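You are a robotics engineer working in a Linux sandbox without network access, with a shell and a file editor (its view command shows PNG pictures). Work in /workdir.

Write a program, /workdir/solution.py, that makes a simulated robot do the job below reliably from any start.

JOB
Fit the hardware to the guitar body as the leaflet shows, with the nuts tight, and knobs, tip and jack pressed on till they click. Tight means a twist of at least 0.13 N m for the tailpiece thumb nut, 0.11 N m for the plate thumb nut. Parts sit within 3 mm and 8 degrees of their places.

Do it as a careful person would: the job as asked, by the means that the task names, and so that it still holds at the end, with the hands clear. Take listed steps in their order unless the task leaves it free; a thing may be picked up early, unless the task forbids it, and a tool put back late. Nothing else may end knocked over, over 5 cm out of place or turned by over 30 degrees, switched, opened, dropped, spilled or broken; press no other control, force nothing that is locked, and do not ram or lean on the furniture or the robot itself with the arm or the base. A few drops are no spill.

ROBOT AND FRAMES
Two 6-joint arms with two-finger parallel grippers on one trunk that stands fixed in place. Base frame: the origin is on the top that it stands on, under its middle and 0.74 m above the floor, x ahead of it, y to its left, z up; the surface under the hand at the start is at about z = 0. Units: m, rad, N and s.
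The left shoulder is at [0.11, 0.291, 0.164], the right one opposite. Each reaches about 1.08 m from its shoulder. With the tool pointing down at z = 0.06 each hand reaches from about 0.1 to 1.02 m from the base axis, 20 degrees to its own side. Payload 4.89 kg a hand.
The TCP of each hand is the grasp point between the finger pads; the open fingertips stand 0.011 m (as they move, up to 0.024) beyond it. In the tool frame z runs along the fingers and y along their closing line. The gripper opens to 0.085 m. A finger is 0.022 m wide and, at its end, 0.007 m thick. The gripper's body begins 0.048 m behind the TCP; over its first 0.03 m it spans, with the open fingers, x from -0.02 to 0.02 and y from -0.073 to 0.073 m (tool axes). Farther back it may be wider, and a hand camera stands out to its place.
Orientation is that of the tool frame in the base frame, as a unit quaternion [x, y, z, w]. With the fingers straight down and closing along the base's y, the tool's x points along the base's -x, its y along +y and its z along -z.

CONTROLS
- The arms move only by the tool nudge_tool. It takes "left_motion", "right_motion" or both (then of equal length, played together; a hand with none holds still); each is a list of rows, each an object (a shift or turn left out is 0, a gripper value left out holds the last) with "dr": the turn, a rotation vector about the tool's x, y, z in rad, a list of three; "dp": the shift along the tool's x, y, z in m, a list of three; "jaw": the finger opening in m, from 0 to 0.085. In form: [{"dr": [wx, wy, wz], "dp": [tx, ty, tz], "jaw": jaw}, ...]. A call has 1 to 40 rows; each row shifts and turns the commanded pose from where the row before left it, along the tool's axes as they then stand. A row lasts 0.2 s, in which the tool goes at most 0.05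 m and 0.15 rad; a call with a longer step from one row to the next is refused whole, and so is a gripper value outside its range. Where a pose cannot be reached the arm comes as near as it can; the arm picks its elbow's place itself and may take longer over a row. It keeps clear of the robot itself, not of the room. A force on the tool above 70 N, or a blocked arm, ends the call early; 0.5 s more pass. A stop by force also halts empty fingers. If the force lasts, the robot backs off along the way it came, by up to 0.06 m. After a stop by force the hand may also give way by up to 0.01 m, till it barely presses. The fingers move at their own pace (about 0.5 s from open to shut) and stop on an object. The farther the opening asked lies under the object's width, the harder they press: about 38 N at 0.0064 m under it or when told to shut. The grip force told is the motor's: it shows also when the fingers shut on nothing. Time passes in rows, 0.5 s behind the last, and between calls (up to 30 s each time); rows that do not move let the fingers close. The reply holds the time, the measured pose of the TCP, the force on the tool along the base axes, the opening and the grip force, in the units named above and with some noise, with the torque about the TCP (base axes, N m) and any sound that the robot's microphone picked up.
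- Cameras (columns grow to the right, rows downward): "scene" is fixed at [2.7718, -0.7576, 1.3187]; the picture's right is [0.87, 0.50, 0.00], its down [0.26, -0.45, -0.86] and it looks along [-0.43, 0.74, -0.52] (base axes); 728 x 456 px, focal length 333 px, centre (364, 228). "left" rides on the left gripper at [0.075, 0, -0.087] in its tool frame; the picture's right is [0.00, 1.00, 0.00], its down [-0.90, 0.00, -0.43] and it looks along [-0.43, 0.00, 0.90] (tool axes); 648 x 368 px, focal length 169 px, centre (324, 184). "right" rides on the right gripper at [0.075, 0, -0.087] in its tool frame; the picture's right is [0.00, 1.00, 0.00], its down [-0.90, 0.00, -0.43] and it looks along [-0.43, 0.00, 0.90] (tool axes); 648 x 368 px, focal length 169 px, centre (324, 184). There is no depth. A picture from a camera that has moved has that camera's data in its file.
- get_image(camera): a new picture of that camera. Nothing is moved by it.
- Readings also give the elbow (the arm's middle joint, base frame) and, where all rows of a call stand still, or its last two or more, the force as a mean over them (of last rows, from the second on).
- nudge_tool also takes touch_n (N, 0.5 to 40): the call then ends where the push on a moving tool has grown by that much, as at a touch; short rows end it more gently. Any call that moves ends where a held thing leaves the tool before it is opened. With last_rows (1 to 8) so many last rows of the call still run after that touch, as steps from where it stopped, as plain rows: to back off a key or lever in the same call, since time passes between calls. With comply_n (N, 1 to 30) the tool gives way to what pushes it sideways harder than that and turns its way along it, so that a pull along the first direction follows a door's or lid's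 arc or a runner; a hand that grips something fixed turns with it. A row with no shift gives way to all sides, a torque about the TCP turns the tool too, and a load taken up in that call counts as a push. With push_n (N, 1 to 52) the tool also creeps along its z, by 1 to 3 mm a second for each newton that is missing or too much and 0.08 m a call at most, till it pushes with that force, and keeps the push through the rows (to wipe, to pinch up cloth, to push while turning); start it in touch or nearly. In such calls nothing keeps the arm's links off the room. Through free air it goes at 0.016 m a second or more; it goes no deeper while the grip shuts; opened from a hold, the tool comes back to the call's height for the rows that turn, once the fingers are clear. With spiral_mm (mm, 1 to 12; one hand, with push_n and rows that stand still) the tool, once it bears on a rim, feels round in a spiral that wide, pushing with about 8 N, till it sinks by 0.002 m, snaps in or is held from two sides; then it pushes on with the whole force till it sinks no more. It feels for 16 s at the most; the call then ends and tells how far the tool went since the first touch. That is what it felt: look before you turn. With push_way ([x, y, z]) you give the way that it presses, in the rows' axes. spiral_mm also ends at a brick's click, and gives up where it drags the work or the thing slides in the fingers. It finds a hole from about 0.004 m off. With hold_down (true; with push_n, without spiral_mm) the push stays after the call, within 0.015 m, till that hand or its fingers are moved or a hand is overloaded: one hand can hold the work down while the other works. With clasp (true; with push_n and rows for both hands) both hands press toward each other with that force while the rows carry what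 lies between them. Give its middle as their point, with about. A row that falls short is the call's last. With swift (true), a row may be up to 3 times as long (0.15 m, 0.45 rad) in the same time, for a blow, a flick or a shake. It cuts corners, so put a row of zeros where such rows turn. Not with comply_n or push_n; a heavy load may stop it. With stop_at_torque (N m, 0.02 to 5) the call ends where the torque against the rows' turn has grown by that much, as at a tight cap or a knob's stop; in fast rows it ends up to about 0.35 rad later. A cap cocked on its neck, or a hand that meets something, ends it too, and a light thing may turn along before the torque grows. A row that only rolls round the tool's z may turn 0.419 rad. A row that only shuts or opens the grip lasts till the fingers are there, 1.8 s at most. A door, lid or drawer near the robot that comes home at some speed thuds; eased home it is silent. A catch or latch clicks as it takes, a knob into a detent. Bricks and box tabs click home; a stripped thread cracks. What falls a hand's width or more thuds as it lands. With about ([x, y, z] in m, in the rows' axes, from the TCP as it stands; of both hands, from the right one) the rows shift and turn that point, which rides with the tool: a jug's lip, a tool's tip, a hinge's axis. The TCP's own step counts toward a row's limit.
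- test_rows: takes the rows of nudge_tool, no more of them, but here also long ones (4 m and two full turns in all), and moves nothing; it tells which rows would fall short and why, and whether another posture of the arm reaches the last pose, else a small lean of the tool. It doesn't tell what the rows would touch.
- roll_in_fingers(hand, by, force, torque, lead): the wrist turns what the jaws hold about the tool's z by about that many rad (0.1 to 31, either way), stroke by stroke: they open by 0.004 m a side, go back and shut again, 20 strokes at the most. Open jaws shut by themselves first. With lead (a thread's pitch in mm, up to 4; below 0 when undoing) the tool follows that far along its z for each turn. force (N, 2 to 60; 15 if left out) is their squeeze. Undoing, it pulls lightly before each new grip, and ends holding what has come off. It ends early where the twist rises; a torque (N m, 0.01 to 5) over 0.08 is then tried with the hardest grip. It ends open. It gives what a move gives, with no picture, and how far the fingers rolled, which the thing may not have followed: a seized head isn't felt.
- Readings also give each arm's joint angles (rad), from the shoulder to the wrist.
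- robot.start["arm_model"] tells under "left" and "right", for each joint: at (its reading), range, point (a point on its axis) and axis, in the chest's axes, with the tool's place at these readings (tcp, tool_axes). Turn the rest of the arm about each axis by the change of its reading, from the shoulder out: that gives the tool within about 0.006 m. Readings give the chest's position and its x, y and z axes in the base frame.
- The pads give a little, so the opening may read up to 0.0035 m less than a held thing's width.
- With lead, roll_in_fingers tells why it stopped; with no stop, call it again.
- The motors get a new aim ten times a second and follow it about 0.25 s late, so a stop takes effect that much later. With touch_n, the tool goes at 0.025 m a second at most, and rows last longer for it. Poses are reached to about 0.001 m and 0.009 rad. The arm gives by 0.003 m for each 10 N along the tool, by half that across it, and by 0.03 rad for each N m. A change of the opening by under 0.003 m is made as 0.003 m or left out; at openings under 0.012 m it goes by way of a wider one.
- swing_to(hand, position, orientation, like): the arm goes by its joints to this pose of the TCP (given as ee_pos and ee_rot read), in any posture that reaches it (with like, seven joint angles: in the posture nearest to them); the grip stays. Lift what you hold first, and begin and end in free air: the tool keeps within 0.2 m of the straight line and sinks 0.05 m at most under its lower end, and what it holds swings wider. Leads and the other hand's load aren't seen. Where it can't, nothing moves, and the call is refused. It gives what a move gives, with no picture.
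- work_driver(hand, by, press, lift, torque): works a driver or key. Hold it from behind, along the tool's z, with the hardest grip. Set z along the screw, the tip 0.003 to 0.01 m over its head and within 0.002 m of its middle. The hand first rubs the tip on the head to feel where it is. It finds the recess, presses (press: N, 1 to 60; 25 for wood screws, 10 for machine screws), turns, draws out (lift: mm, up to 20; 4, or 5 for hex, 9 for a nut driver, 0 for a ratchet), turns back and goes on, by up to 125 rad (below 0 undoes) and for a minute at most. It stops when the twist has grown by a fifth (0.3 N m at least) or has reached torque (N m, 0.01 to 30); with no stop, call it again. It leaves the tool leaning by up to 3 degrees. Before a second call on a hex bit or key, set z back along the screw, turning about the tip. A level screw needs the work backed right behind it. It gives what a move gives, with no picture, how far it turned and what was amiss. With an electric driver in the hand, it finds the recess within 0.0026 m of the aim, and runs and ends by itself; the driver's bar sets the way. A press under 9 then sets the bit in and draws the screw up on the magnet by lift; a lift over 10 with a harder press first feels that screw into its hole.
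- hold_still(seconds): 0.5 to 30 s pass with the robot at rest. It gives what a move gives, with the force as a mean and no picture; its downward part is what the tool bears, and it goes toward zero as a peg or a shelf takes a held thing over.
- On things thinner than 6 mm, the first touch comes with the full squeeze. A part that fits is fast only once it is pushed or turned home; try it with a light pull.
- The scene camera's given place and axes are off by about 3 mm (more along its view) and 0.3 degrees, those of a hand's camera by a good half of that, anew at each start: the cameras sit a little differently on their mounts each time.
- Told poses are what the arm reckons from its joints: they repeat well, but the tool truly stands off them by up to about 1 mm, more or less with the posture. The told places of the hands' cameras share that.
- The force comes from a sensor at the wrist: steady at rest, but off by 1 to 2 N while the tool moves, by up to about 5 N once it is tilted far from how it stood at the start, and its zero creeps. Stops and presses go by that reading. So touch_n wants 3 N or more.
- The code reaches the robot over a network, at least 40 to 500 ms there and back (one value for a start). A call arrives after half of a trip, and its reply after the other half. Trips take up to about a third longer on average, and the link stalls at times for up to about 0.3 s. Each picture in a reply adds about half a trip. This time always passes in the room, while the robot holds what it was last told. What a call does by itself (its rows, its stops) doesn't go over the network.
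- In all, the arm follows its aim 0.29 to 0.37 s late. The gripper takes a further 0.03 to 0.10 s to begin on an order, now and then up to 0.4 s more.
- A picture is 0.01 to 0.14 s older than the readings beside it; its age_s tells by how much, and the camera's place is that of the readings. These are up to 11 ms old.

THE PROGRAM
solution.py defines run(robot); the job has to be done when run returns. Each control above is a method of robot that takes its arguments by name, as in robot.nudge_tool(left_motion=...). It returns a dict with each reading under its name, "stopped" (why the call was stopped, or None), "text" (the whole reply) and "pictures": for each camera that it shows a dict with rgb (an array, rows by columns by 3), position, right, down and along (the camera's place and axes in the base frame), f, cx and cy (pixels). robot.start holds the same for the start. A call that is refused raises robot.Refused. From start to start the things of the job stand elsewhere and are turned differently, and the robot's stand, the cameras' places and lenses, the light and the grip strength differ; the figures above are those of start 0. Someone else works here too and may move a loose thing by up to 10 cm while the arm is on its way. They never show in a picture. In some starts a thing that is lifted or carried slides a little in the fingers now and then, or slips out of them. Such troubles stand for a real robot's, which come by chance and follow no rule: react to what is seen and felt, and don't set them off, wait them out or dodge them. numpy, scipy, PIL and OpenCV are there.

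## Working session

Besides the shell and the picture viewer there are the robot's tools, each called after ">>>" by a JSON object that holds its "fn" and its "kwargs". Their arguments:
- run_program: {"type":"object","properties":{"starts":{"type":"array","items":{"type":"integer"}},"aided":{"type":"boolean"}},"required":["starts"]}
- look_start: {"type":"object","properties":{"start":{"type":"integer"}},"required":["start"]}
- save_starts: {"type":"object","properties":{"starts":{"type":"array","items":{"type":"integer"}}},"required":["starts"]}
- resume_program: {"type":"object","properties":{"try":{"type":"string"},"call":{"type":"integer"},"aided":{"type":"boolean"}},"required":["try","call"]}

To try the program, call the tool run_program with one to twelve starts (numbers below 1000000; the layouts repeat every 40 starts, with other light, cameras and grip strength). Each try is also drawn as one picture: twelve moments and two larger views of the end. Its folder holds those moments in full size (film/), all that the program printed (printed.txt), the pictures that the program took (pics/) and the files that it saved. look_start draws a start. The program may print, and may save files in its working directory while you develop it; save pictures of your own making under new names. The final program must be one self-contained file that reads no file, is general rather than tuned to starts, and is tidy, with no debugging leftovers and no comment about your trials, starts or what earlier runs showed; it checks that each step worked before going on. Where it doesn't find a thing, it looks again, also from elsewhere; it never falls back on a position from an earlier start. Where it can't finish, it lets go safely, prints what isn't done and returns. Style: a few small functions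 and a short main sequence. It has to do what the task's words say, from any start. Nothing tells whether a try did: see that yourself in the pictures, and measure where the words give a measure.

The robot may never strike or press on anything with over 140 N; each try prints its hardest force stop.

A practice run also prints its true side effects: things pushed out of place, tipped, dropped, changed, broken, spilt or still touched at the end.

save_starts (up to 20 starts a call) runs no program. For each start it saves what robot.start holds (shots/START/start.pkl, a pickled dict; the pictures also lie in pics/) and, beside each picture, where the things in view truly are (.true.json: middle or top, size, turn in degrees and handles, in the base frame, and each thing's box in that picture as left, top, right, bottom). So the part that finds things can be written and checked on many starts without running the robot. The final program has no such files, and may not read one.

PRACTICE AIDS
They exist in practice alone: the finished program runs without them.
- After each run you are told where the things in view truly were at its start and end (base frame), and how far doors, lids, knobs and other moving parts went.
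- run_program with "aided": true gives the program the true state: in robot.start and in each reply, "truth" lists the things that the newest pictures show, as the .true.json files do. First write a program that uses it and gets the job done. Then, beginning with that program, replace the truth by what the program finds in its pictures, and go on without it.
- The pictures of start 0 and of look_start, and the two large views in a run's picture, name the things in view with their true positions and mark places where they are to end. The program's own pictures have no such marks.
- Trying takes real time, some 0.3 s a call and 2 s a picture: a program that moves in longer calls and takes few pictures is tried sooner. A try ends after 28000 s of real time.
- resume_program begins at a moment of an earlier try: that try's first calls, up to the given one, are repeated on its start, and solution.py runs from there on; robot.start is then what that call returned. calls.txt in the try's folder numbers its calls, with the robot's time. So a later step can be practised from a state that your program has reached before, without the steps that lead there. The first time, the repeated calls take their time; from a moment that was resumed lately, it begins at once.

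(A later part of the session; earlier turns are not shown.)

```bash
cd /workdir; cat src/e_bench.py src/f_find.py
```

```text
# ---------------------------------------------------------------- the bench

TRAVEL_Z = 0.12
REST = {'left': pointing_down([0.47, 0.44, 0.62]), 'right': pointing_down([0.45, -0.7, 0.4], -0.5)}
TAIL_STAGE, NECK_STAGE = level(mm(172, 5, 0)), level(mm(-75, 88, 0))      # bare spots on the body to lay a part on
ASIDE = level([0.19, 0.02, 0])      # where the leaflet leaves the left arm free
LEAFLET_GRIP = LEAFLET_FACE @ Pose([0.015, -0.11, -0.002], np.column_stack([-Y, -Z, X]))


def above(point, z, yaw=0.0):
    """The tool pose that puts the camera over a point."""
    return pointing_down([*point[:2], z], yaw) @ Pose(-CAMERA[0] * X)


def can_reach(arm, pose, leaflet):
    balls = arm.balls(pose)
    return balls is not None and gap_to_leaflet(balls, leaflet) > 0.008


class Bench:
    """The two arms, and what is known about the things on the bench."""

    def __init__(self, robot):
        self.left, self.right = Arm(robot, 'left'), Arm(robot, 'right')
        self.body = self.leaflet = self.leaflet_home = self.clutter = None
        self.surveys, self.emptied, self.misses = {}, [], []
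        self.note([])

    def note(self, fitted):
        self.fitted, self.outline, self.relief = fitted, body_outline(fitted), body_relief(fitted)

    def ground(self, points):
        """The height of the body and its fitted parts under some points; 0 beside it."""
        cells = np.clip(np.round((self.body.inv() @ points) / MM).astype(int) + 300, 0, 599)
        return self.relief[cells[..., 0], cells[..., 1]]

    def floors(self, point):
        """The heights at which a part may lie near a point."""
        heights, counts = np.unique(self.ground(grid(point, 0.03, 0.03, 3 * MM)), return_counts=True)
        floors = heights[counts > 12]
        return np.append(floors, BOARD_TOP) if floors[0] == 0 else floors

    def travel(self, arm, goal, jaw=None):
        """Up, across and down to a pose, once the other arm is out of the way."""
        if goal is not REST[arm.side]:
            self.rest(self.right if arm is self.left else self.left)
        way = [goal]
        if np.linalg.norm((goal.p - arm.pose.p)[:2]) > 0.01 or np.linalg.norm(goal.R - arm.pose.R) > 0.15:
            way = [pose.at_height(TRAVEL_Z) for pose in (arm.pose, goal) if pose.p[2] < TRAVEL_Z - 0.01] + way
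        arm.go(*way, jaw=jaw)

    def rest(self, arm):
        if np.linalg.norm(arm.pose.p - REST[arm.side].p) > 0.02:
            self.travel(arm, REST[arm.side])

    def view(self, arm, pose):
        self.travel(arm, pose, jaw=None if arm.holding else OPEN)
        return arm.look()

    def choose(self, arm, options):
        """The first list of poses that the arm can take, with the leaflet slid out of its way."""
        places = [ASIDE] if arm is self.left else [self.leaflet, ASIDE + 0.1 * Y, ASIDE + 0.25 * Y]
        for place in places:
            if not arm.holding and any(all(can_reach(arm, pose, place) for pose in poses) for poses in options):
                self.slide_leaflet(place)
            for poses in options:
                if all(can_reach(arm, pose, self.leaflet) for pose in poses):
                    return poses
        raise Trouble(f'a place is out of reach of the {arm.side} arm')

    def find_leaflet(self):
        """Looks till the leaflet is seen from straight ahead."""
        y = self.leaflet.p[1] if self.leaflet else 0.22
        for other_y in (0.35, 0.1, 0.28, 0.16, 0.05):
            y = max(y, 0.06)
            seen = spot_leaflet(self.view(self.left, Pose([0.42, y, 0.4], rot(0.45 * Y) @ DOWN)))
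            if seen and abs(seen.p[1] - y) < 0.08:
                self.leaflet, self.leaflet_home = seen, self.leaflet_home or seen
                return
            y = seen.p[1] if seen else other_y
        raise Trouble('the leaflet was not found')

    def slide_leaflet(self, goal):
        arm, back = self.left, Pose(-0.07 * Z)
        for _ in range(6):
            if np.linalg.norm(self.leaflet.p - goal.p) < 0.02 and abs(self.leaflet.yaw - goal.yaw) < 0.1:
                return
            self.find_leaflet()
            grip, put = self.leaflet @ LEAFLET_GRIP, goal @ LEAFLET_GRIP
            arm.go(pointing_down(grip.p + [0.08, 0, 0.13], np.pi / 2), grip @ back, jaw=0.06)
            arm.go(grip, step=0.02)
            arm.jaw(0)
            if arm.holding:
                put = put + (arm.pose.p - grip.p)
                arm.follow([arm.pose + 5 * MM * Z, put + 5 * MM * Z, put + 2 * MM * Z], step=0.016)
                self.leaflet = (arm.pose @ LEAFLET_GRIP.inv()).at_height(0)
            arm.jaw(0.06)
            arm.go(arm.pose @ back, pointing_down(arm.pose.p + [0.08, 0, 0.13], np.pi / 2))
            self.find_leaflet()
        raise Trouble('the leaflet could not be slid')

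    def find_body(self):
        for x, y in ((0.6, 0.24), (0.55, 0.36), (0.55, 0.12)):
            view = self.view(self.left, pointing_down([x, y, 0.36]))
            seen = spot_body(view, self.outline)
            if seen:
                self.body = seen
                return view
        raise Trouble('the guitar body was not found')

    def match_body(self, view):
        return match([view], blueness, lambda eye: self.outline, self.body, SLIDE, (5, 3, 2, 2), 12)[:2]

    def track_body(self):
        """Measures the body's pose anew: it gives a little under a push, and someone may move it."""
        for _ in range(3):
            poses = [[above(self.body @ mm(40, 20, 0), BODY_TOP + z, self.body.yaw - np.pi / 2)] for z in (0.09, 0.13)]
            pose, share = self.match_body(self.view(self.left, *self.choose(self.left, poses)))
            if share > 0.6:
                self.body = pose
                return
            self.find_body()
        raise Trouble('the guitar body could not be measured')

    def feel(self, point, yaw, forces=()):
        """Touches down on a point with shut fingers, and presses with each of the forces till a snap is heard.
        Returns how much higher it lay than was thought."""
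        arm = self.left
        goal, = self.choose(arm, [[pointing_down(point + finger_tips(0) * Z, a)] for a in sorted(wrap(yaw + np.array([0, np.pi])), key=abs)])
        self.travel(arm, goal + 0.025 * Z, jaw=0)
        arm.touch(goal, 4 * MM)
        for force in forces:
            if not arm.fastened:
                arm.push(force, 8)
        height = arm.pose.p[2] - goal.p[2]
        arm.rise()
        return height

    def calibrate(self):
        """Works out the left arm's zero of height from a touch, and its camera's seat from views of the body."""
        arm = self.left
        for _ in range(3):
            arm.balance *= white_balance(self.find_body())
            off = self.feel(self.body @ TAIL_STAGE.p, 0)
            arm.zero += off * (abs(off) < 3.5 * MM)
            views = [self.view(arm, pointing_down(self.body @ mm(u, v, z), self.body.yaw + np.radians(turn)))
                     for u, v, z, turn in ((30, 10, 100, -90), (30, 30, 60, -180), (30, 40, 100, -45),
                                           (0, 30, 60, 0), (30, 60, 60, 50), (30, 20, 50, -90))]
            if abs(off) < 3.5 * MM and self.seat_camera(arm, views):
                return
        raise Trouble('the camera could not be calibrated')

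    def seat_camera(self, arm, views):
        body, share, mount = match(views, blueness, lambda eye: self.outline, self.body, SLIDE, (7, 4, 2, 2), 12,
                                   (0.002, 0.002, 0.003, 0.004, 0.004, 0.004))
        if share > 0.75:
            self.body, arm.mount = body, arm.mount @ mount
        return share > 0.75

    def prepare(self):
        for arm in (self.right, self.left):
            arm.go(arm.pose.at_height(0.42), jaw=OPEN)
            arm.elbow_up()
            arm.go(REST[arm.side])
        self.find_leaflet()
        self.slide_leaflet(ASIDE)
        self.calibrate()
        arm = self.right
        arm.balance = white_balance(self.view(arm, pointing_down([0.6, self.body.p[1] - 0.2, 0.36])))
        self.seat_camera(arm, [self.view(arm, pointing_down(self.body @ mm(-130, v, z), yaw))
                               for v, z, yaw in ((0, 130, 0), (30, 90, -1), (30, 90, 1.5))])
        self.track_body()


# ---------------------------------------------------------------- finding a part

LOOK_Z = {'left': 0.09, 'right': 0.13}
SURVEY_Z = {'left': 0.16, 'right': 0.2}


def near(point, others, distance=0.014):
    return sum(np.linalg.norm((point - other)[:2]) < distance for other in others)


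def arm_for(bench, point):
    left = point[1] > bench.body.p[1] - 0.2 and can_reach(bench.left, pointing_down([point[0] + 0.01, point[1], 0.04]), ASIDE)
    return bench.left if left or point[1] > bench.body.p[1] + 0.1 else bench.right


def look_height(bench, arm, point):
    return max(LOOK_Z[arm.side], 0.125 * (bench.floors(point).max() > BOARD_TOP))


def is_loose(bench, part, pose):
    """Whether a part could lie at a pose: not within the body, a fitted part or the leaflet, nor in the air."""
    face = pose.p + part.face(pose.R)
    ground, (ahead, aside, _) = bench.ground(face), bench.leaflet.inv() @ pose.p
    return (np.median(face[:, 2] - ground) > 3.5 * MM and part.foot(pose) < ground.max() + 0.027
            and ahead > (0.148 if abs(aside) < LEAFLET_HALF else 0.05))


def survey(bench, centre, xs, ys):
    """Views from above, on a grid round a centre."""
    arm, views = arm_for(bench, centre), []
    z = SURVEY_Z[arm.side] + BODY_TOP * (min(bench.floors(centre)) > 0 and arm is bench.left)
    for x, y in [(x, y) for row, y in enumerate(ys) for x in xs[::(-1) ** row]]:
        with suppress(Trouble):
            views.append(bench.view(arm, *bench.choose(arm, [[above(centre + [x, y, 0], z, yaw)] for yaw in (0, 1.5, -1.5)])))
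    return views


def sightings(bench, part, views, centre, half, emptied=()):
    """Rough poses of what looks like the part in an area, the likeliest first."""
    floors = [0, BOARD_TOP] + [CAVITY_FLOOR, BODY_TOP, BODY_TOP + 0.012] * int(abs(centre[1] - bench.body.p[1]) < 0.33)
    known, poses = list(emptied), []
    for _, pose in spot(part, views, centre, half, floors)[:200] if views else []:
        if not near(pose.p, known) and is_loose(bench, part, pose):
            known.append(pose.p)
            poses.append(pose)
    return poses[:10 if part is JACK else 5]


def round_about(bench, part, last):
    """Rough poses at and round the place where a part was last."""
    yield last
    bench.track_body()
    yield from sightings(bench, part, survey(bench, last.p, (-0.05, 0.05), (-0.06, 0.06)), last.p, (0.14, 0.16))


def candidates(bench, part, last):
    """Groups of rough poses at which to look for a part: where it was last, where its kind is laid out, everywhere."""
    home, away = (-0.38, 0.35) if part in (CREAM_PICKUP, BLACK_PICKUP, RING, TAILPIECE, BRIDGE) else (0.35, -0.38)
    if last:
        yield round_about(bench, part, last)
    if home in bench.surveys:
        yield sightings(bench, part, *bench.surveys[home], (0.29, 0.21), bench.emptied)
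    for side in (home, 0, 1.5 * home, away):
        if side != home:
            bench.track_body()
        centre = np.array([0.56, bench.body.p[1] + side, 0])
        bench.surveys[side] = survey(bench, centre, (-0.18, -0.02, 0.14), (-0.075, 0.075)), centre
        yield sightings(bench, part, *bench.surveys[side], (0.29, 0.21))


def hidden(bench, point, pose):
    """Whether the body's side hides the ground round a point from the camera of a hand at a pose."""
    rays = np.linspace(grid(point * [1, 1, 0], 8 * MM, 8 * MM, 8 * MM), pose @ CAMERA, 50)
    return bench.ground(point) == 0 and np.any(bench.ground(rays) > rays[..., 2] + 5 * MM)


def view_pair(bench, arm, point, yaw, shift):
    """Two views from either side of a point, with the pictures' long side along yaw if the place allows that."""
    yaws = [a for turn in (2, 1, 3, 0) for a in sorted(wrap(yaw + turn * np.pi / 4 + np.array([0, np.pi])), key=abs)]
    options = [[above(point, look_height(bench, arm, point), a) @ Pose(0.01 * X + side * shift) for side in (1, -1)] for a in yaws]
    options.sort(key=lambda poses: sum(hidden(bench, point, pose) for pose in poses))
    return [bench.view(arm, pose) for pose in bench.choose(arm, options)]


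def credit(bench, part, pose):
    """How far a sighting is believed: less if it lies in a cavity, in something else or on its twin, or if grasps keep failing."""
    core = pose @ np.vstack([0.7 * piece + 0.3 * piece.mean(axis=0) for piece in part.pieces])
    doubts = ((0.4, bench.ground(pose.p) > 0 and pose.p[2] < BODY_TOP),
              (1.5, np.mean(bench.ground(core) > core[:, 2] + 2 * MM) > 0.1),
              (2, near(pose.p, [bench.body @ seat.home.p for seat in bench.fitted if seat.part is part], 0.01)),
              (1, misses_at(bench, part, pose) > 5))
    return is_loose(bench, part, pose) / (1 + sum(weight * doubt for weight, doubt in doubts))


def misses_at(bench, part, pose):
    return near(pose.p, [grip.p for grip in bench.misses], part.size[0] / 2 + 0.015)


def best_loose(bench, part, views, rough):
    """The best score and pose of a loose part near a rough pose."""
    floors = bench.floors(rough.p)
    own = min(part.foot(rough), floors.max() + 0.015)
    floors = np.append(floors, own) if abs(floors - own).min() > 3 * MM else floors
    results = [(score * credit(bench, part, pose), pose) for score, pose in recognise(part, views, rough.p, floors)]
    return max(results, key=lambda result: result[0], default=(0, rough))


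def inspect(bench, part, rough):
    """Looks closely at a place. Returns the score and pose of the part that lies there, and the views."""
    arm, score, pose, views = arm_for(bench, rough.p), 0, rough, []
    with suppress(Trouble):
        views += view_pair(bench, arm, rough.p, np.pi / 2 if part.round else rough.yaw, mm(25, 50, 0))
        score, pose = best_loose(bench, part, views, rough)
        if score > 0.12 and part.rolls(pose.R):
            views += view_pair(bench, arm, pose.p, np.arctan2(pose.R[1, 2], pose.R[0, 2]), mm(0, 110, 0))
            score, pose = best_loose(bench, part, views, pose)
    if part in LOOKALIKES and 0.16 < score and (score < 0.7 or pose.R[2, 2] < 0):
        other, there = best_loose(bench, LOOKALIKES[part], views, pose)
        score *= other < 1.1 * score or not near(there.p, [pose.p], 0.02)
    return score, pose, views


def clutter(part, pose, views):
    """A function that tells, from 0 to 1, how far the colour at points round a part differs from that of the bare ground."""
    frame = footing(part, pose)[0].inv()
    half = abs(frame @ pose @ part.corners).max(axis=0)

    def survey_points(points):
        points = points * [1, 1, 0] + (part.foot(pose) + 5 * MM) * Z
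        return np.array([view.plan(view.colours, points) for view in views]), (abs(frame @ points) - half)[:, :2].max(axis=1)

    colours, gaps = survey_points(grid(pose.p, 0.1, 0.1, 2 * MM).reshape(-1, 3))
    bare = np.nanmedian(colours[:, abs(gaps - 7 * MM) < 4 * MM], axis=(0, 1))

    def oddness(points):
        colours, gaps = survey_points(points.reshape(-1, 3))
        odd = np.fmin.reduce(np.linalg.norm((colours - bare) * [0.7, 2.5, 2.5], axis=2))
        return np.nan_to_num(np.clip((odd - 0.4) / 0.3, 0, 1)) * (gaps > MM)

    return oddness


def find(bench, part, last):
    """The pose of a loose part of this kind, or None. A doubtful sighting is taken only if there is no better."""
    best = 0.16, None, []
    for group in candidates(bench, part, last):
        for rough in group:
            best = max(best, inspect(bench, part, rough), key=lambda result: result[0])
            if best[0] > 0.42:
                break
        if best[0] > 0.22:
            break
    _, pose, views = best
    if pose:
        bench.clutter = clutter(part, pose, views)
        if part in NUTS and last and near(pose.p, [last.p], 0.03) and pose.R[:, 2] @ last.R[:, 2] < -0.5:
            return pose @ Pose(R=rot(np.pi * X))
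    return pose


def floor_under(bench, part, pose):
    return min(bench.floors(pose.p), key=lambda z: abs(pose.p[2] - part.under(np.eye(3)) - z))


def measure(bench, part, pose):
    """The exact pose of a part that stands on the level, from a view from straight above."""
    pose = part.standing(pose, floor_under(bench, part, pose))
    yaws = [0, 1, -1] if part.round else sorted(wrap(pose.yaw + np.array([1, -1]) * np.pi / 2), key=abs)
    options = [[above(pose.p, look_height(bench, bench.left, pose.p), yaw)] for yaw in yaws]
    score, pose = fit(part, [bench.view(bench.left, *bench.choose(bench.left, options))], pose)
    if score < 0.17:
        raise Trouble(f'the {part.name} is no longer where it was seen')
    return pose
```

```bash
cd /workdir; cat src/g_hold.py src/h_fit.py
```

```text
# ---------------------------------------------------------------- handling a part

class Grip(Pose):
    """A tool pose at which the fingers reach down by depth from a point of a frame, on either side of a width.

    They still hold if they stop short by spare, which leaves them at least the depth least.
    """

    def __init__(self, frame, top, depth, width, lean=0.0, least=3.5 * MM):
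        pose = frame @ Pose(top - depth * Z, rot(-lean * Y) @ DOWN) @ Pose(-finger_tips(width) * Z)
        super().__init__(pose.p, pose.R)
        self.width, self.spare = width, max(depth - least, 1.5 * MM)

    def fingers(self, gap):
        """Points on the ends and the backs of fingers that come down with this gap on either side."""
        section = mm((1, 0), (4, 0), (7, 0)).tolist() + (mm((5, 0), (8.5, 0), (16, 25), (28, 43)) + [gap, 0]).tolist()
        return self @ [[[x, side * (self.width / 2 + out), finger_tips(self.width) - up]
                        for x in np.linspace(-0.012, 0.012, 7) for side in (-1, 1)] for out, up in section]


def plain_grip(part, frame):
    return Grip(frame, part.top * Z, part.depth, part.size[1])


def footing(part, pose):
    """Frames that lie square with a part, with z up and x along it. A plate that leans much is taken by its upper edge."""
    if not part.round:
        turns = [pose.R @ rot(quarter * np.pi / 2 * X) for quarter in range(4)]
        turn, yaws = turns[np.argmax([R[2, 2] + 0.35 * (part is PLATE) * (i % 2) for i, R in enumerate(turns)])], (0, 180)
    elif not part.rolls(pose.R):
        turn, yaws = np.eye(3), (0, 20, -20, 45, -45, 70, -70, 90)
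    else:
        across = unit(np.cross(Z, pose.R[:, 2]))
        turn, yaws = np.column_stack([pose.R[:, 2], across, np.cross(pose.R[:, 2], across)]), (0, 180, 90, -90)
    return [Pose(pose.p, turn @ rot(np.radians(yaw) * Z)) for yaw in yaws]


def blocked(bench, points):
    """How deep some points lie in the body or its fitted parts."""
    return max(0, (bench.ground(points) - points[..., 2]).max())


def hindrance(bench, grip):
    """Below 1 for a grip that only looks crowded; more if it is blocked, or has failed before."""
    missed = near(grip.p, [miss.p for miss in bench.misses if abs(miss.R[:, 1] @ grip.R[:, 1]) > 0.9], 5 * MM)
    fingers = grip.fingers(3.5 * MM)
    return 2 * missed + min(int(2 * blocked(bench, grip.fingers(2.5 * MM)) / grip.spare), 5) + 0.99 * bench.clutter(fingers[1:5]).mean()


def relaying(bench, arm, part, pose):
    """Pairs of tool poses that take a part and lay it on a stage, those that turn it towards upright first.

    A round part is taken with the hand leaning a little and put down with the hand almost level. A long one is taken
    by its upper edge and put down on its lower edge, past the point at which it topples.
    """
    at_tail = arm is bench.left and not near(pose.p, [bench.body @ TAIL_STAGE.p], 0.04)
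    either_way, turning, plain = part.symmetric and part not in NUTS, [], []
    for frame in footing(part, pose):
        held = frame.inv() @ pose
        corners, up = held @ part.corners, held.R[:, 2]
        high, (length, width, height) = corners.max(axis=0), np.ptp(corners, axis=0)
        top, least = high - [length / 2, width / 2, 0], height / 2 + 2 * MM if part.rolls(pose.R) else 3.5 * MM
        offsets = np.array([0, -1, 1]) * max(0.36 * length, 8 * MM)

        def laid(grip, stage, turn):
            return [grip, bench.body @ stage @ Pose(-(corners @ turn[2]).min() * Z, turn) @ frame.inv() @ grip]

        spans = [(0, width)] + [(side * 0.0215, 0.007) for side in (-1, 1) if part is RING and up[2] > 0.7]
        for x, (y, span) in product(offsets, spans):
            grip = Grip(frame, top + [x, y, 0], part.depth if up[2] > 0.9 else min(height - 2 * MM, 0.02), span, 0, least)
            plain.append(laid(grip, TAIL_STAGE if at_tail else NECK_STAGE, rot((at_tail and not part.round) * -np.pi / 2 * Z)))
        if arm is bench.right or up[2] > 0.7:
            continue
        if not part.round:
            turns = [rot(np.radians(55) * Y) @ rot(side * np.pi / 2 * Z) for side in (-1, 1)]
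            edge = corners[corners[:, 2] > high[2] - 3 * MM, 1]
            for x in offsets:
                grip = Grip(frame, [x, (edge.min() + edge.max()) / 2, high[2]], (4 if height < 0.02 else 7) * MM, np.ptp(edge))
                turning += [laid(grip, TAIL_STAGE, turn) for turn in turns if turn[2] @ up > -0.7 or either_way]
        elif abs(up[1]) < 0.7 and (up[0] < 0.7 or either_way):
            grip = Grip(frame, high - [12 * MM, width / 2, 0], height - 4 * MM, width, np.radians(15), least)
            turning += [laid(grip, TAIL_STAGE, rot(yaw * Z) @ rot(np.pi / 2 * Y)) for yaw in np.radians([-10, -25, -40])]
    options = (sorted(turning, key=lambda poses: abs(arm.wrist_turn(poses[1])) > 1.6)
               + sorted(plain, key=lambda poses: max(abs(arm.wrist_turn(p)) for p in poses) > 2))
    return sorted(options, key=lambda poses: hindrance(bench, poses[0]) // 0.12)


def close_on(bench, arm, grip):
    """Feels down round a part and closes the fingers on it."""
    gap = min((7 * MM if grip.width > 0.03 else 5 * MM, 2.5 * MM), key=lambda gap: blocked(bench, grip.fingers(gap)) // MM)
    bench.travel(arm, grip @ Pose(-(0.028 + blocked(bench, grip.fingers(gap))) * Z), jaw=grip.width + 2 * gap)
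    if arm.touch(grip, 0, way=grip.R[:, 2]) < grip.spare:
        if arm.stopped:
            arm.go(arm.aim + 1.3 * MM * Z)
        arm.jaw(grip.width - 9 * MM)
    if not arm.holding or not -3.5 * MM < arm.opening - grip.width < 1.8 * MM:
        give_up(bench, arm, grip, 'the fingers did not close on a part')


def give_up(bench, arm, grip, why):
    bench.misses.append(grip)
    release(arm)
    raise Trouble(why)


def pick_up(bench, arm, grip, pose):
    """Lifts a part, unless it is stuck. Returns the tool's pose as it took hold."""
    close_on(bench, arm, grip)
    taken = arm.pose
    arm.follow([arm.aim + 0.016 * Z], step=4 * MM, touch_n=12)
    if arm.stopped and arm.holding:
        arm.go(taken)
    if arm.pose.p[2] < taken.p[2] + 5 * MM or not arm.holding:
        give_up(bench, arm, grip, 'a part did not come up with the fingers')
    bench.emptied.append(pose.p)
    bench.misses = [miss for miss in bench.misses if not near(miss.p, [pose.p], 0.05)]
    bench.left.fastened = False
    return taken


def release(arm):
    if arm.holding:
        arm.jaw(arm.opening + 0.008)
    arm.rise()


def put_down(bench, arm, goal):
    """Lowers a part till it touches, and lets it go; from a hand that leans sideways it is left to topple."""
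    bench.travel(arm, goal + 0.025 * Z)
    arm.touch(goal, 0.05)
    if abs(goal.R[2, 1]) > 0.7:
        arm.go(arm.aim + 1.2 * MM * Z, jaw=arm.opening + 3.5 * MM)
        arm.go(arm.aim + unit(goal.R[:, 2] * [-1, -1, 0]) * 0.03, step=3 * MM, jaw=arm.opening)
    release(arm)


def relay(bench, part, pose):
    """Moves a part to a stage, upright or nearer to upright than it was. Returns where it should lie now."""
    arm = arm_for(bench, pose.p)
    take, put = bench.choose(arm, relaying(bench, arm, part, pose))
    pick_up(bench, arm, take, pose)
    put_down(bench, arm, put)
    pose = put @ take.inv() @ pose
    return pose.at_height(BODY_TOP + part.under(pose.R))


def hemmed_in(bench, part, pose):
    """Whether grasps keep failing at a part's place, or none is free."""
    best, _ = relaying(bench, arm_for(bench, pose.p), part, pose)[0]
    return misses_at(bench, part, pose) % 3 == 2 or hindrance(bench, best) >= 2 and misses_at(bench, part, pose) % 3 == 0


def drag(bench, part, pose):
    """Presses shut fingertips on a part and draws it to where there is more room. Returns where it should lie now."""
    arm, frame, foot = arm_for(bench, pose.p), footing(part, pose)[0], part.foot(pose)
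    half = abs(frame.inv() @ pose @ part.corners).max(axis=0)[:2]
    area, margin = (frame @ grid(0, *half + more, 3 * MM) for more in (-MM, 12 * MM))

    def crowded(points):
        ground = bench.ground(points)
        return np.maximum(bench.clutter(points), ((ground > foot + 3 * MM) | (ground < foot - 0.025)).ravel()).mean()

    shifts = [way * rot(angle * Z) @ X for way in (0.012, 0.025, 0.045) for angle in frame.yaw + np.arange(12) * np.pi / 6]
    costs = [crowded(area + shift / 2) + crowded(area + shift) + crowded(margin + shift) + 2 * np.linalg.norm(shift) for shift in shifts]
    options = []
    for piece, turn, x, y in product(part.pieces, (0, np.pi / 2), mm(0, -8, 8), mm(0, -4, 4)):
        corners = pose @ piece
        top = [*corners.mean(axis=0)[:2], corners[:, 2].max()]
        tips = Grip(level(top, wrap(2 * (frame.yaw + turn)) / 2), np.array([x, y, 0]), 0, 0)
        ends = tips.fingers(0)
        own = hindrance(bench, tips) + 5 * np.hypot(x, y)
        options += [(own + cost + 300 * blocked(bench, np.linspace(ends, ends + shift, 4)), [tips, tips + shift])
                    for shift, cost in zip(shifts, costs)]
    tips, end = bench.choose(arm, [poses for _, poses in sorted(options, key=lambda option: option[0])[:40]])
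    bench.misses.append(tips)
    bench.travel(arm, tips + 0.025 * Z, jaw=0)
    if abs(arm.touch(tips, 0.008)) < 0.007:
        arm.follow([arm.aim + (end.p - tips.p)], step=2 * MM, push_n=4)
    arm.rise(0.05)
    return pose + (arm.pose.p - tips.p) * [1, 1, 0]


def let_go(bench):
    """Lays down whatever a hand still holds, and returns its place."""
    for arm, stage in ((bench.left, TAIL_STAGE @ level(0 * Z, -np.pi / 2)), (bench.right, NECK_STAGE)):
        if arm.holding:
            arm.rise()
            if arm is bench.left:
                bench.track_body()
            place = bench.body @ stage
            put_down(bench, arm, pointing_down(place.p + 0.045 * Z, place.yaw))
            return place + 0.01 * Z


# ---------------------------------------------------------------- fitting

def stands_ready(bench, part, pose):
    """Whether the left hand can fit a part from where it is."""
    upright = part.standing(pose, floor_under(bench, part, pose))
    return (arm_for(bench, pose.p) is bench.left and abs(pose.p[2] - upright.p[2]) < 5 * MM
            and pose.R[2, 2] > 0.9 and max(abs(pose.R[2] * part.size)[:2]) < 6 * MM
            and any(hindrance(bench, plain_grip(part, frame)) < 1 for frame in footing(part, upright)))


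def hover(bench, seat, put):
    """Brings the hand over a pose in the body's frame, and sees to it that the body is still where it was."""
    bench.travel(bench.left, (bench.body @ put).at_height(TRAVEL_Z))
    body, share = bench.match_body(bench.left.look())
    if share < 0.5 or np.linalg.norm(body @ put.p - bench.body @ put.p) > 2 * MM:
        bench.track_body()
        bench.travel(bench.left, (bench.body @ put).at_height(TRAVEL_Z))
    bench.left.settle(bench.body @ put + (seat.rise + 8 * MM) * Z)


def insert(bench, seat, pose):
    """Takes a part that stands upright, lowers it onto its seat and lets it go. Returns where it should lie now."""
    arm, part = bench.left, seat.part
    pose = measure(bench, part, pose)
    options = [[plain_grip(part, frame), plain_grip(part, bench.body @ seat.landing @ level(0 * Z, turn))]
               for frame in footing(part, pose) for turn in ([frame.yaw - pose.yaw] if part is PLATE else [0, np.pi])]
    options.sort(key=lambda poses: (hindrance(bench, poses[0]) // 0.04, sum(abs(arm.wrist_turn(p)) > 2 for p in poses)))
    take, put = bench.choose(arm, options)
    put = bench.body.inv() @ put @ Pose((take.inv() @ pick_up(bench, arm, take, pose).p) * [1, 0, 1])
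    hover(bench, seat, put)
    put = bench.body @ put
    short = arm.touch(put, 3 * MM)
    if MM < short < seat.rise - 1.5 * MM and arm.holding:
        short = arm.touch(put, 3 * MM, force=10)
    allowed = np.clip(seat.rise - 3 * MM, 1.5 * MM, 8 * MM)
    if short > allowed and arm.holding:
        arm.push(10, 3, spiral_mm=3)
        allowed = 8 * MM if arm.stopped else allowed
    if arm.holding and arm.pose.p[2] - put.p[2] > allowed:
        raise Trouble(f'the {part.name} did not go onto its seat')
    release(arm)
    return bench.body @ seat.landing


def feel_top(bench, seat, forces=()):
    """How far the part on a seat stands above its home, at the worse of its ends, after presses with these forces."""
    bench.track_body()
    home = bench.body @ seat.home
    return max((bench.feel(home @ [x, 0, seat.part.top], home.yaw, forces) for x in {-seat.probe, seat.probe}), key=abs)


def press(bench, seat, proud):
    """Presses a part harder and harder till it clicks."""
    feel_top(bench, seat, (15, 25, 35, 45, 52))


def screw(bench, seat, proud):
    """Runs a nut down its stud till it is tight, and tries it with a twist. One that is upside down only slides down."""
    arm, place, down = bench.left, bench.body @ seat.home + proud * Z, proud < 1.5 * MM
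    close_on(bench, arm, plain_grip(seat.part, level(place.p)))
    lowest = arm.pose.p[2] - proud + MM
    for turn in [12] if down else [31] * 6:
        arm.take(arm.robot.roll_in_fingers(hand='left', by=turn, torque=0.2, lead=0.8))
        stopped = arm.stopped
        arm.go(pointing_down([*arm.pose.p[:2], max(arm.pose.p[2], lowest)], twist_and_lean(arm.pose.R @ DOWN)[0]))
        if stopped:
            arm.jaw(0)
            arm.nudge([{'dr': [0, 0, 0.05]}] * 6, stop_at_torque=0.15)
            arm.fastened = bool(arm.stopped)
            if arm.fastened:
                break
    release(arm)
    if down and not arm.fastened:
        raise Trouble(f'the {seat.part.name} does not take the thread', place @ Pose(R=rot(np.pi * X)))


class Seat:
    """Where a part goes, from measures in mm in the body's frame.

    Its top ends at the height top. It meets the rim of its seat, goes on freely by rise, and is then fastened over the
    way drive. Its height is felt at the distance probe to either side.
    """

    def __init__(self, part, u, v, yaw, top, rise, drive=0, fasten=None, probe=0):
        self.part, self.fasten = part, fasten
        self.rise, self.drive, self.probe = mm(rise, drive, probe)
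        self.home = level(mm(u, v, top) - part.top * Z, np.radians(yaw))
        self.landing = self.home + self.drive * Z


SEATS = [Seat(CREAM_PICKUP, -86, 0, 90, 12.4, 15.6),
         Seat(BLACK_PICKUP, 0, 0, 90, 12.4, 15.6),
         *(Seat(RING, u, 0, 90, 8.2, 12.4, probe=56) for u in (0, -86)),
         *(Seat(COLLAR, 46, v, 90, 8.2, 21, probe=15) for v in (-37, 37)),
         Seat(TAILPIECE, 96, 0, 90, 16.2, 22.5),
         Seat(BRIDGE, 46, 0, 90, 22, 13),
         *(Seat(TAIL_NUT, 96, v, 90, 27.5, 3.5, 5.7, screw) for v in (-41, 41)),
         Seat(JACK, 151.1, -75.2, 90, 9.4, 6.2, 4.9, press),
         Seat(PLATE, 76, 97, 180, 2.7, 11, probe=91.5),
         *(Seat(PLATE_NUT, u, 97, 0, 12.8, 3.4, 4.8, screw) for u in (0, 152)),
         Seat(TIP, 28, 97, 0, 24.6, 5.5, 5.8, press),
         *(Seat(KNOB, u, 97, 0, 22.6, 11, 1.3, press) for u in (56, 88, 120))]


def make_fast(bench, seat):
    """Feels for the part on its seat, and fastens it if it lies there. Returns whether it is home and fast."""
    proud = feel_top(bench, seat)
    if proud > seat.drive + 1.3 * MM:
        proud = feel_top(bench, seat, [12])
    if seat.fasten and not bench.left.fastened and -1.3 * MM < proud < seat.drive + 1.5 * MM:
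        seat.fasten(bench, seat, proud)
        proud = feel_top(bench, seat)
    return abs(proud) < 1.3 * MM and (bench.left.fastened or not seat.fasten)


def fit_part(bench, seat):
    """Finds, fits and checks one part, and goes on from where it is if that fails."""
    part, last, troubles = seat.part, None, 0
    bench.misses, bench.left.fastened = [], False
    for _ in range(25):
        try:
            if troubles:
                last = let_go(bench) or last
                bench.track_body()
            if last and last.R[2, 2] > 0 and near(last.p, [bench.body @ seat.home.p]) and make_fast(bench, seat):
                return bench.note(bench.fitted + [seat])
            last = find(bench, part, last)
            if not last:
                break
            if hemmed_in(bench, part, last):
                last = drag(bench, part, last)
            elif troubles % 4 < 3 and stands_ready(bench, part, last):
                last = insert(bench, seat, last)
            else:
                last = relay(bench, part, last)
            troubles = 0
        except Trouble as trouble:
            print(f'Trying again: {trouble}.')
            last, troubles = trouble.place or last, troubles + 1
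    raise Trouble(f'the {part.name} could not be found or fitted')


def check_loose_parts(bench):
    """Feels once more for the parts that nothing holds down, and puts them back if they have been disturbed."""
    for seat in SEATS:
        if seat.part in (CREAM_PICKUP, BLACK_PICKUP, RING, BRIDGE) and not make_fast(bench, seat):
            bench.note([other for other in bench.fitted if other is not seat])
            fit_part(bench, seat)


def tidy_up(bench):
    let_go(bench)
    if bench.leaflet:
        bench.slide_leaflet(bench.leaflet_home)
    bench.rest(bench.left)
    bench.rest(bench.right)


def run(robot):
    bench = Bench(robot)
    try:
        bench.prepare()
        for seat in SEATS:
            fit_part(bench, seat)
        check_loose_parts(bench)
    except Trouble as trouble:
        print(f'Stopped: {trouble}.')
    try:
        tidy_up(bench)
    except Trouble as trouble:
        print(f'Not tidied up: {trouble}.')
    missing = [seat.part.name for seat in SEATS if seat not in bench.fitted]
    print(f'Not fitted: {", ".join(missing)}.' if missing else 'All parts are fitted and checked.')
```

```bash
cd /workdir; cat dev/tail.py dev/drops.py dev/t10.py dev/notes.sh dev/e7.py; cat build.py
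```

```text
# ================================================================ development only
import pickle, re, traceback, time, warnings
warnings.simplefilter('ignore')
np.set_printoptions(suppress=True,precision=4,linewidth=220)
def short(t):
    t=t.replace("\n"," ")
    t=re.sub(r'stopped in row (\d+) \(\w+ hand\): the force on the tool changed by as much as was asked.*',r'TOUCH r\1',t)
    t=re.sub(r'stopped in row (\d+) \(\w+ hand\): the force on the tool passed its limit at (\d+) N.*',r'FORCE \2 r\1',t)
    return t
class Timeout(Exception): pass
class SeatTimeout(Exception): pass
LIMIT,SEAT_LIMIT,DROP_P=4500,800,0
class Spy:
    def __init__(s,robot):
        s.robot=robot; s.start=robot.start; s.Refused=robot.Refused; s.truth=[]; s.log=open('log.txt','w'); s.n=0; s.t=0; s.events=[]
    def __getattr__(s,name):
        def f(**k):
            if s.t>LIMIT: raise Timeout
            if s.t>s.seat_t+SEAT_LIMIT: s.seat_t=s.t; raise SeatTimeout
            forced=name=='nudge_tool' and s.inject(k)
            r=getattr(s.robot,name)(**k); s.n+=1
            if name!='get_image': s.r=r
            if forced: r=dict(r,stopped='FORCED: the held thing left the tool')
            if name=='get_image': s.truth=r.get('truth') or []; print(s.n,'picture',k['camera'],file=s.log)
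            else:
                s.t=r['time']; h=k.get('hand') or ('right' if 'right_motion' in k else 'left')
                extra=[l for l in r['text'].split('\n') if l and not l.startswith(('time','left_','right_','chest','left joints','right joints'))]
                R=Rotation.from_quat(r[h+'_ee_rot']).as_matrix(); tw,le=twist_and_lean(R@DOWN)
                opts={a:(round(b,3) if isinstance(b,float) else b) for a,b in k.items() if not a.endswith('motion') and a not in('hand','like','position','orientation')}
                print(s.n,f"t{r['time']:.0f}",name[:5],h[0],(np.array(r[h+'_ee_pos'])*1e3).round(1),f'{np.degrees(tw):.1f}',*([np.degrees(le[:2]).round(1)] if np.abs(le).max()>0.008 else []),'f',np.array(r[h+'_contact_force']),*(['tq',np.array(r[h+'_torque'])] if np.abs(r[h+'_torque']).max()>0.35 or name!='nudge_tool' else []),f"w{r[h+'_width']*1e3:.1f} g{r[h+'_grip_force']:.0f}",opts or '',short(r['stopped'] or ''),[short(e) for e in extra if not e.startswith(('stops so far','stopped in row'))] or '',file=s.log,flush=True)
            return r
        return f
    seat_t=0; drops=0; r=None
    def inject(s,k):
        if len(k)!=1 or not s.r or s.drops>=2: return False
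        (key,rows),=k.items(); h=key[:-7]; w=s.r[h+'_width']
        if s.r[h+'_grip_force']<8 or w<0.0055 or len(rows)<5 or any('jaw' in r for r in rows) or sum(np.linalg.norm(r.get('dp',[0,0,0])) for r in rows)<0.12 or RNG.random()>DROP_P: return False
        i=RNG.integers(1,len(rows)); rows=rows[:i+2]; rows[i]['jaw']=min(w+0.012,0.085); k[key]=rows; s.drops+=1
        return True
    def say(s,*a): print('#',s.n,*a,file=s.log,flush=True)
def patch(owner,name,after=None,before=None):
    f=owner[name] if isinstance(owner,dict) else getattr(owner,name)
    def g(*a,**k):
        c=before(*a,**k) if before else None
        try: r=f(*a,**k)
        except Trouble as e:
            if not getattr(e,'told',0): e.told=1; S.say('TROUBLE',e,(arm_place(e) if e.place else ''))
            raise
        if after: after(r,c,*a,**k)
        return r
    owner.__setitem__(name,g) if isinstance(owner,dict) else setattr(owner,name,g)
def arm_place(e): return (e.place.p*1e3).round()
def vs_truth(part,p):
    ts=[t for t in S.truth if t['name']==part.name]
    if not ts or p is None: return ''
    t=min(ts,key=lambda t:np.linalg.norm(p.p-t['centre'])); return f"e{((p.p-t['centre'])*1e3).round()} tt{t['tilt']}"
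def tilt(p): return round(np.degrees(np.arccos(np.clip(p.R[2,2],-1,1))))
def on_look(v,c,arm): v.n=S.n; v.info=(S.n+1,arm.side,arm.mount.p,arm.mount.R,arm.balance.copy(),arm.zero)
def on_recognise(r,c,part,views,centre,floors): S.last=(r,floors)
def on_best(r,c,b,part,views,rough):
    sc,p=r; al,floors=S.last
    S.events.append(dict(part=part.name,views=[v.info for v in views],centre=rough.p,floors=floors,score=sc,pose=p and (p.p,p.R),truth=S.truth,body=(b.body.p,b.body.R),fitted=len(b.fitted)))
    other=p and max([s for s,q in al if q.R[:,2]@p.R[:,2]<0.7 or (part is PLATE and q.R[:,0]@p.R[:,0]<0)],default=0)
    S.say('see',len(S.events)-1,f'{sc:.2f}',*([f'/{other:.2f}',((b.body.inv()@p.p)*1e3).round(),'tilt',tilt(p),np.round(p.why,1) if sc<0.42 else '',vs_truth(part,p)] if p else []))
def on_sight(r,c,b,part,views,centre,half,*a):
    S.sights.append(dict(part=part.name,views=[v.info for v in views],centre=centre,half=half,poses=[(p.p,p.R) for p in r],body=(b.body.p,b.body.R),fitted=len(b.fitted),truth=[t for v in views for t in v.truth if t['name']==part.name]))
    ts=[t for v in views for t in v.truth if t['name']==part.name]
    S.say('sight',len(S.sights)-1,''.join('+' if any(np.linalg.norm((p.p-t['centre'])[:2])<0.02 for t in ts) else '-' for p in r))
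def on_track(r,old,bench):
    d=(bench.body.p-old.p)[:2]*1e3
    if np.abs(d).max()>2.0: S.say('body moved',d.round(1),round(np.degrees(bench.body.yaw-old.yaw),2))
def on_match(r,c,b,v):
    if b.left.holding: S.say('check',round(r[1],2),((r[0].p-b.body.p)[:2]*1e3).round(1))
def on_look2(v,c,arm): on_look(v,c,arm); v.truth=S.truth
def dump(*a): pickle.dump(S.events,open('events.pkl','wb')); pickle.dump(S.sights,open('sights.pkl','wb'))
G=globals()
patch(Arm,'look',on_look2)
patch(Arm,'touch',lambda r,c,arm,goal,*a,**k:S.say('touch',round(r*1e3,1)))
patch(Arm,'push',lambda r,c,arm,f,*a,**k:S.say('spiral' if k else 'push',f,((arm.pose.p-c.p)*1e3).round(1),'found' if k and arm.stopped else ''),lambda arm,*a,**k:arm.pose)
patch(Bench,'track_body',on_track,lambda b:b.body)
patch(Bench,'match_body',on_match)
patch(Bench,'slide_leaflet',lambda r,c,b,g:c is b.leaflet or S.say('leaflet',(c.p[:2]*1e3).round(),'->',(b.leaflet.p[:2]*1e3).round()),lambda b,g:b.leaflet)
patch(Bench,'prepare',lambda r,c,b:S.say('prepared',b.body.p,'zero',round(b.left.zero*1e3,2),'mount',(b.left.mount.p*1e3).round(1),(b.right.mount.p*1e3).round(1)))
patch(Bench,'seat_camera',lambda r,c,b,arm,v:S.say('seat',arm.side[0],r,((b.body.p-c.p)*1e3).round(1)),lambda b,*a:b.body)
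patch(G,'recognise',on_recognise)
patch(G,'best_loose',on_best)
patch(G,'sightings',on_sight)
patch(G,'measure',lambda r,c,b,part,pose:S.say('measure',round(r[0].why[0],2)))
patch(G,'pick_up',lambda r,c,b,arm,g,p:S.say('pick',arm.side[0],round(arm.opening*1e3,1),'at',((p.inv()@(g@(finger_tips(g.width)*Z)))*1e3).round()))
patch(G,'relay',lambda r,c,*a:S.say('relaid'))
patch(G,'let_go',lambda r,c,*a:r and S.say('let go'))
patch(G,'insert',lambda r,c,*a:S.say('landed'))
patch(G,'make_fast',lambda r,c,*a:S.say('HOME' if r else 'not home'))
patch(G,'fit_part',dump,lambda b,seat:S.say('=====',SEATS.index(seat),seat.part.name,f't{S.t:.0f}'))
strict_fit=fit_part
def fit_part(bench,seat):
    S.seat_t=S.t; S.drops=0
    try: strict_fit(bench,seat)
    except (Trouble,SeatTimeout) as t:
        print('GAVE UP',SEATS.index(seat),seat.part.name,type(t).__name__); S.seat_t=S.t; S.drops=9; S.lost.append(seat); dump()
        if seat.part in (PLATE,TAILPIECE) or len(S.lost)>2: raise Timeout
        let_go(bench)
real_check=check_loose_parts
def check_loose_parts(b): S.seat_t=S.t; S.lost or real_check(b)
real_run=run
def run(robot):
    global S,print,RNG; RNG=np.random.default_rng(int(robot.start['pictures']['left']['rgb'].sum())); S=Spy(robot); S.lost=[]; S.sights=[]; import builtins
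    print=lambda *a,**k: None if str(a[0]).startswith('Trying') else builtins.print(*a,**k)
    try: real_run(S)
    except Timeout: print('cut short')
    except Exception: print(traceback.format_exc()[-700:])
    finally: dump()
LIMIT,SEAT_LIMIT,DROP_P=5000,800,0.4
from ev import *
class R: start=pickle.load(open('/workdir/shots/0/start.pkl','rb'))
b=Bench(R); b.body=level([0.57,0.3,BODY_TOP],np.pi/2); b.leaflet=ASIDE; b.note(SEATS)
cv2.imwrite('/workdir/pics/m.png',np.hstack([np.uint8(body_relief(f)/0.075*255)[40:520,120:480] for f in ([],SEATS[:3],SEATS)]))
b.note(SEATS[:3])
print(b.floors(b.body@mm(0,50,0)),b.floors(b.body@mm(300,0,0)))
p=b.body@Pose(mm(-43,20,11),rot(np.pi/2*Z)@rot(0.25*X))
for o in relaying(b,b.left,RING,p)[:5]: print(hindrance(b,o[0]),((p.inv()@o[0].p)*1e3).round(),o[0].width,((b.body.inv()@o[1].p)*1e3).round())
for part,R_ in ((BRIDGE,rot(np.pi/2*X)),(RING,rot(np.pi/2*X)),(KNOB,rot(np.pi/2*X)),(COLLAR,rot(np.pi/2*X)),(JACK,rot(np.pi*X)),(CREAM_PICKUP,rot(np.pi*X)),(KNOB,np.eye(3))):
    p=b.body@Pose(mm(-75,88,0)+part.under(R_)*Z,R_); o=b.choose(b.left,relaying(b,b.left,part,p)); q=o[1]@o[0].inv()@p
    print(part.name,hindrance(b,o[0]),(o[1].R[:,2]).round(2),q.R[:,2].round(2),round((part.foot(q)-BODY_TOP)*1e3,1),stands_ready(b,part,p),is_loose(b,part,p))
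#!/bin/bash
# notes.sh run [from_seat] [to_seat]
grep -E "^#|heard|leant|FORCE|left the tool" runs/$1/log.txt | sed -E 's/^([0-9]+) t[0-9]+ nudge ([lr]) (\[[^]]*\]).*left the tool.*/\1 DROP \3/; s/^([0-9]+) t[0-9]+ .*(FORCE [0-9]+).*/\1 \2/; s/^([0-9]+) t[0-9]+ .*(heard[^]]*).*/\1 \2/; s/the left arm did not get there.*left the tool.*/drop/; s/the right arm did not get there.*left the tool.*/drop/; s/^# //; s/  +/ /g; s/\[ /[/g; s/ \]/]/g; s/true tilt/tt/; s/\.( |\])/\1/g' | cut -c1-150 | tr '\n' '|' | sed -E 's/\|[0-9]+ =====/\n=====/g' | awk -v a=${2:--1} -v b=${3:-99} '{n=($1=="=====")?$2:-1; if(n>=a&&n<=b)print}'
# true / false scores of best_loose over logged events (cached to /tmp/e7.pkl)
from ev import *
import random,multiprocessing as mp,time
class R: start=pickle.load(open('/workdir/shots/0/start.pkl','rb'))
b=Bench(R); b.leaflet=ASIDE
def setup(e):
    b.body=Pose(*e['body'])
    if len(b.fitted)!=e['fitted']: b.note(SEATS[:e['fitted']])
def score(run,e,part=None):
    setup(e); part=part or BY[e['part']]; V=views(run,e)
    r=sorted(((s*credit(b,part,p),p) for s,p in recognise(part,V,e['centre'],e['floors'])),key=lambda x:-x[0])
    return r
def job(a):
    run,i=a; e=EV[run][i]; part=BY[e['part']]; r=score(run,e)
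    if not r: return None
    s,p=r[0]; t=true(e); tl=np.degrees(np.arccos(np.clip(p.R[2,2],-1,1)))
    other=max([x for x,q in r if q.R[:,2]@p.R[:,2]<0.7],default=0)
    d=np.linalg.norm(p.p-t['centre']) if t else 1; tt=t and (min(t['tilt'],180-t['tilt']) if part.symmetric else t['tilt'])
    if part.symmetric: tl=min(tl,180-tl)
    fitted=t and near(t['centre'],[b.body@q.home.p for q in SEATS[:e['fitted']+1] if q.part is part],0.004) and t['tilt']<4
    kind='true' if d<0.007 and abs(tl-tt)<(20 if tt>10 else 7) else 'false' if fitted else 'off' if d<0.03 else 'unlisted' if e['score']>0.58 else 'false'
    return part.name,kind,s,other,f'{run}:{i}',round(tl),tt,np.round(p.why,2),round(e['score'],2)
if __name__=='__main__':
    EV={}; J=[]; random.seed(1)
    for run in sorted(os.path.basename(os.path.dirname(r)) for pat in sys.argv[1:] for r in glob.glob(f'/workdir/runs/{pat}*/events.pkl')):
        EV[run]=events(run); n={}
        for i,e in enumerate(EV[run]):
            t=true(e); hit=bool(t and np.linalg.norm((e['centre']-t['centre'])[:2])<0.025); k=(e['part'],hit,hit and round(t['tilt']/30)); n[k]=n.get(k,0)+1
            if hit and n[k]<3 or not hit and e['score']>0.08 and (n[k]<3 or random.random()<0.1+0.3*(e['score']>0.2)): J.append((run,i))
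    print(len(J))
    with mp.Pool(2) as P: rows=[r for r in P.map(job,J,4) if r]
    pickle.dump(rows,open('/tmp/e7.pkl','wb'))
    for name in sorted({r[0] for r in rows}):
        out=f'{name:20s}'
        for kind,q in (('true',[0,10,50]),('false',[50,90,100])):
            s=[r[2] for r in rows if r[:2]==(name,kind)]
            if s: out+=f' {kind} {len(s)} {np.percentile(s,q).round(2)}'
        print(out,'worst ratio',max([round(r[3]/r[2],2) for r in rows if r[:2]==(name,'true') and r[2]>0],default=0))
    for r in rows:
        if r[1]=='off' and r[2]>0.1 or r[1]=='true' and r[2]<0.25 or r[1]=='false' and r[2]>0.22: print(r[0][-8:],r[1],round(r[2],2),round(r[3],2),*r[4:])
import glob,sys
src=''.join(open(f).read() for f in sorted(glob.glob('/workdir/src/*.py')))
open('/workdir/sol.py','w').write(src)
if len(sys.argv)>1:
    extra=''.join(open(f).read() for f in sys.argv[2:])
    open('/workdir/solution.py','w').write(src+(open('/workdir/dev/tail.py').read()+extra if sys.argv[1]=='dev' else ''))
```

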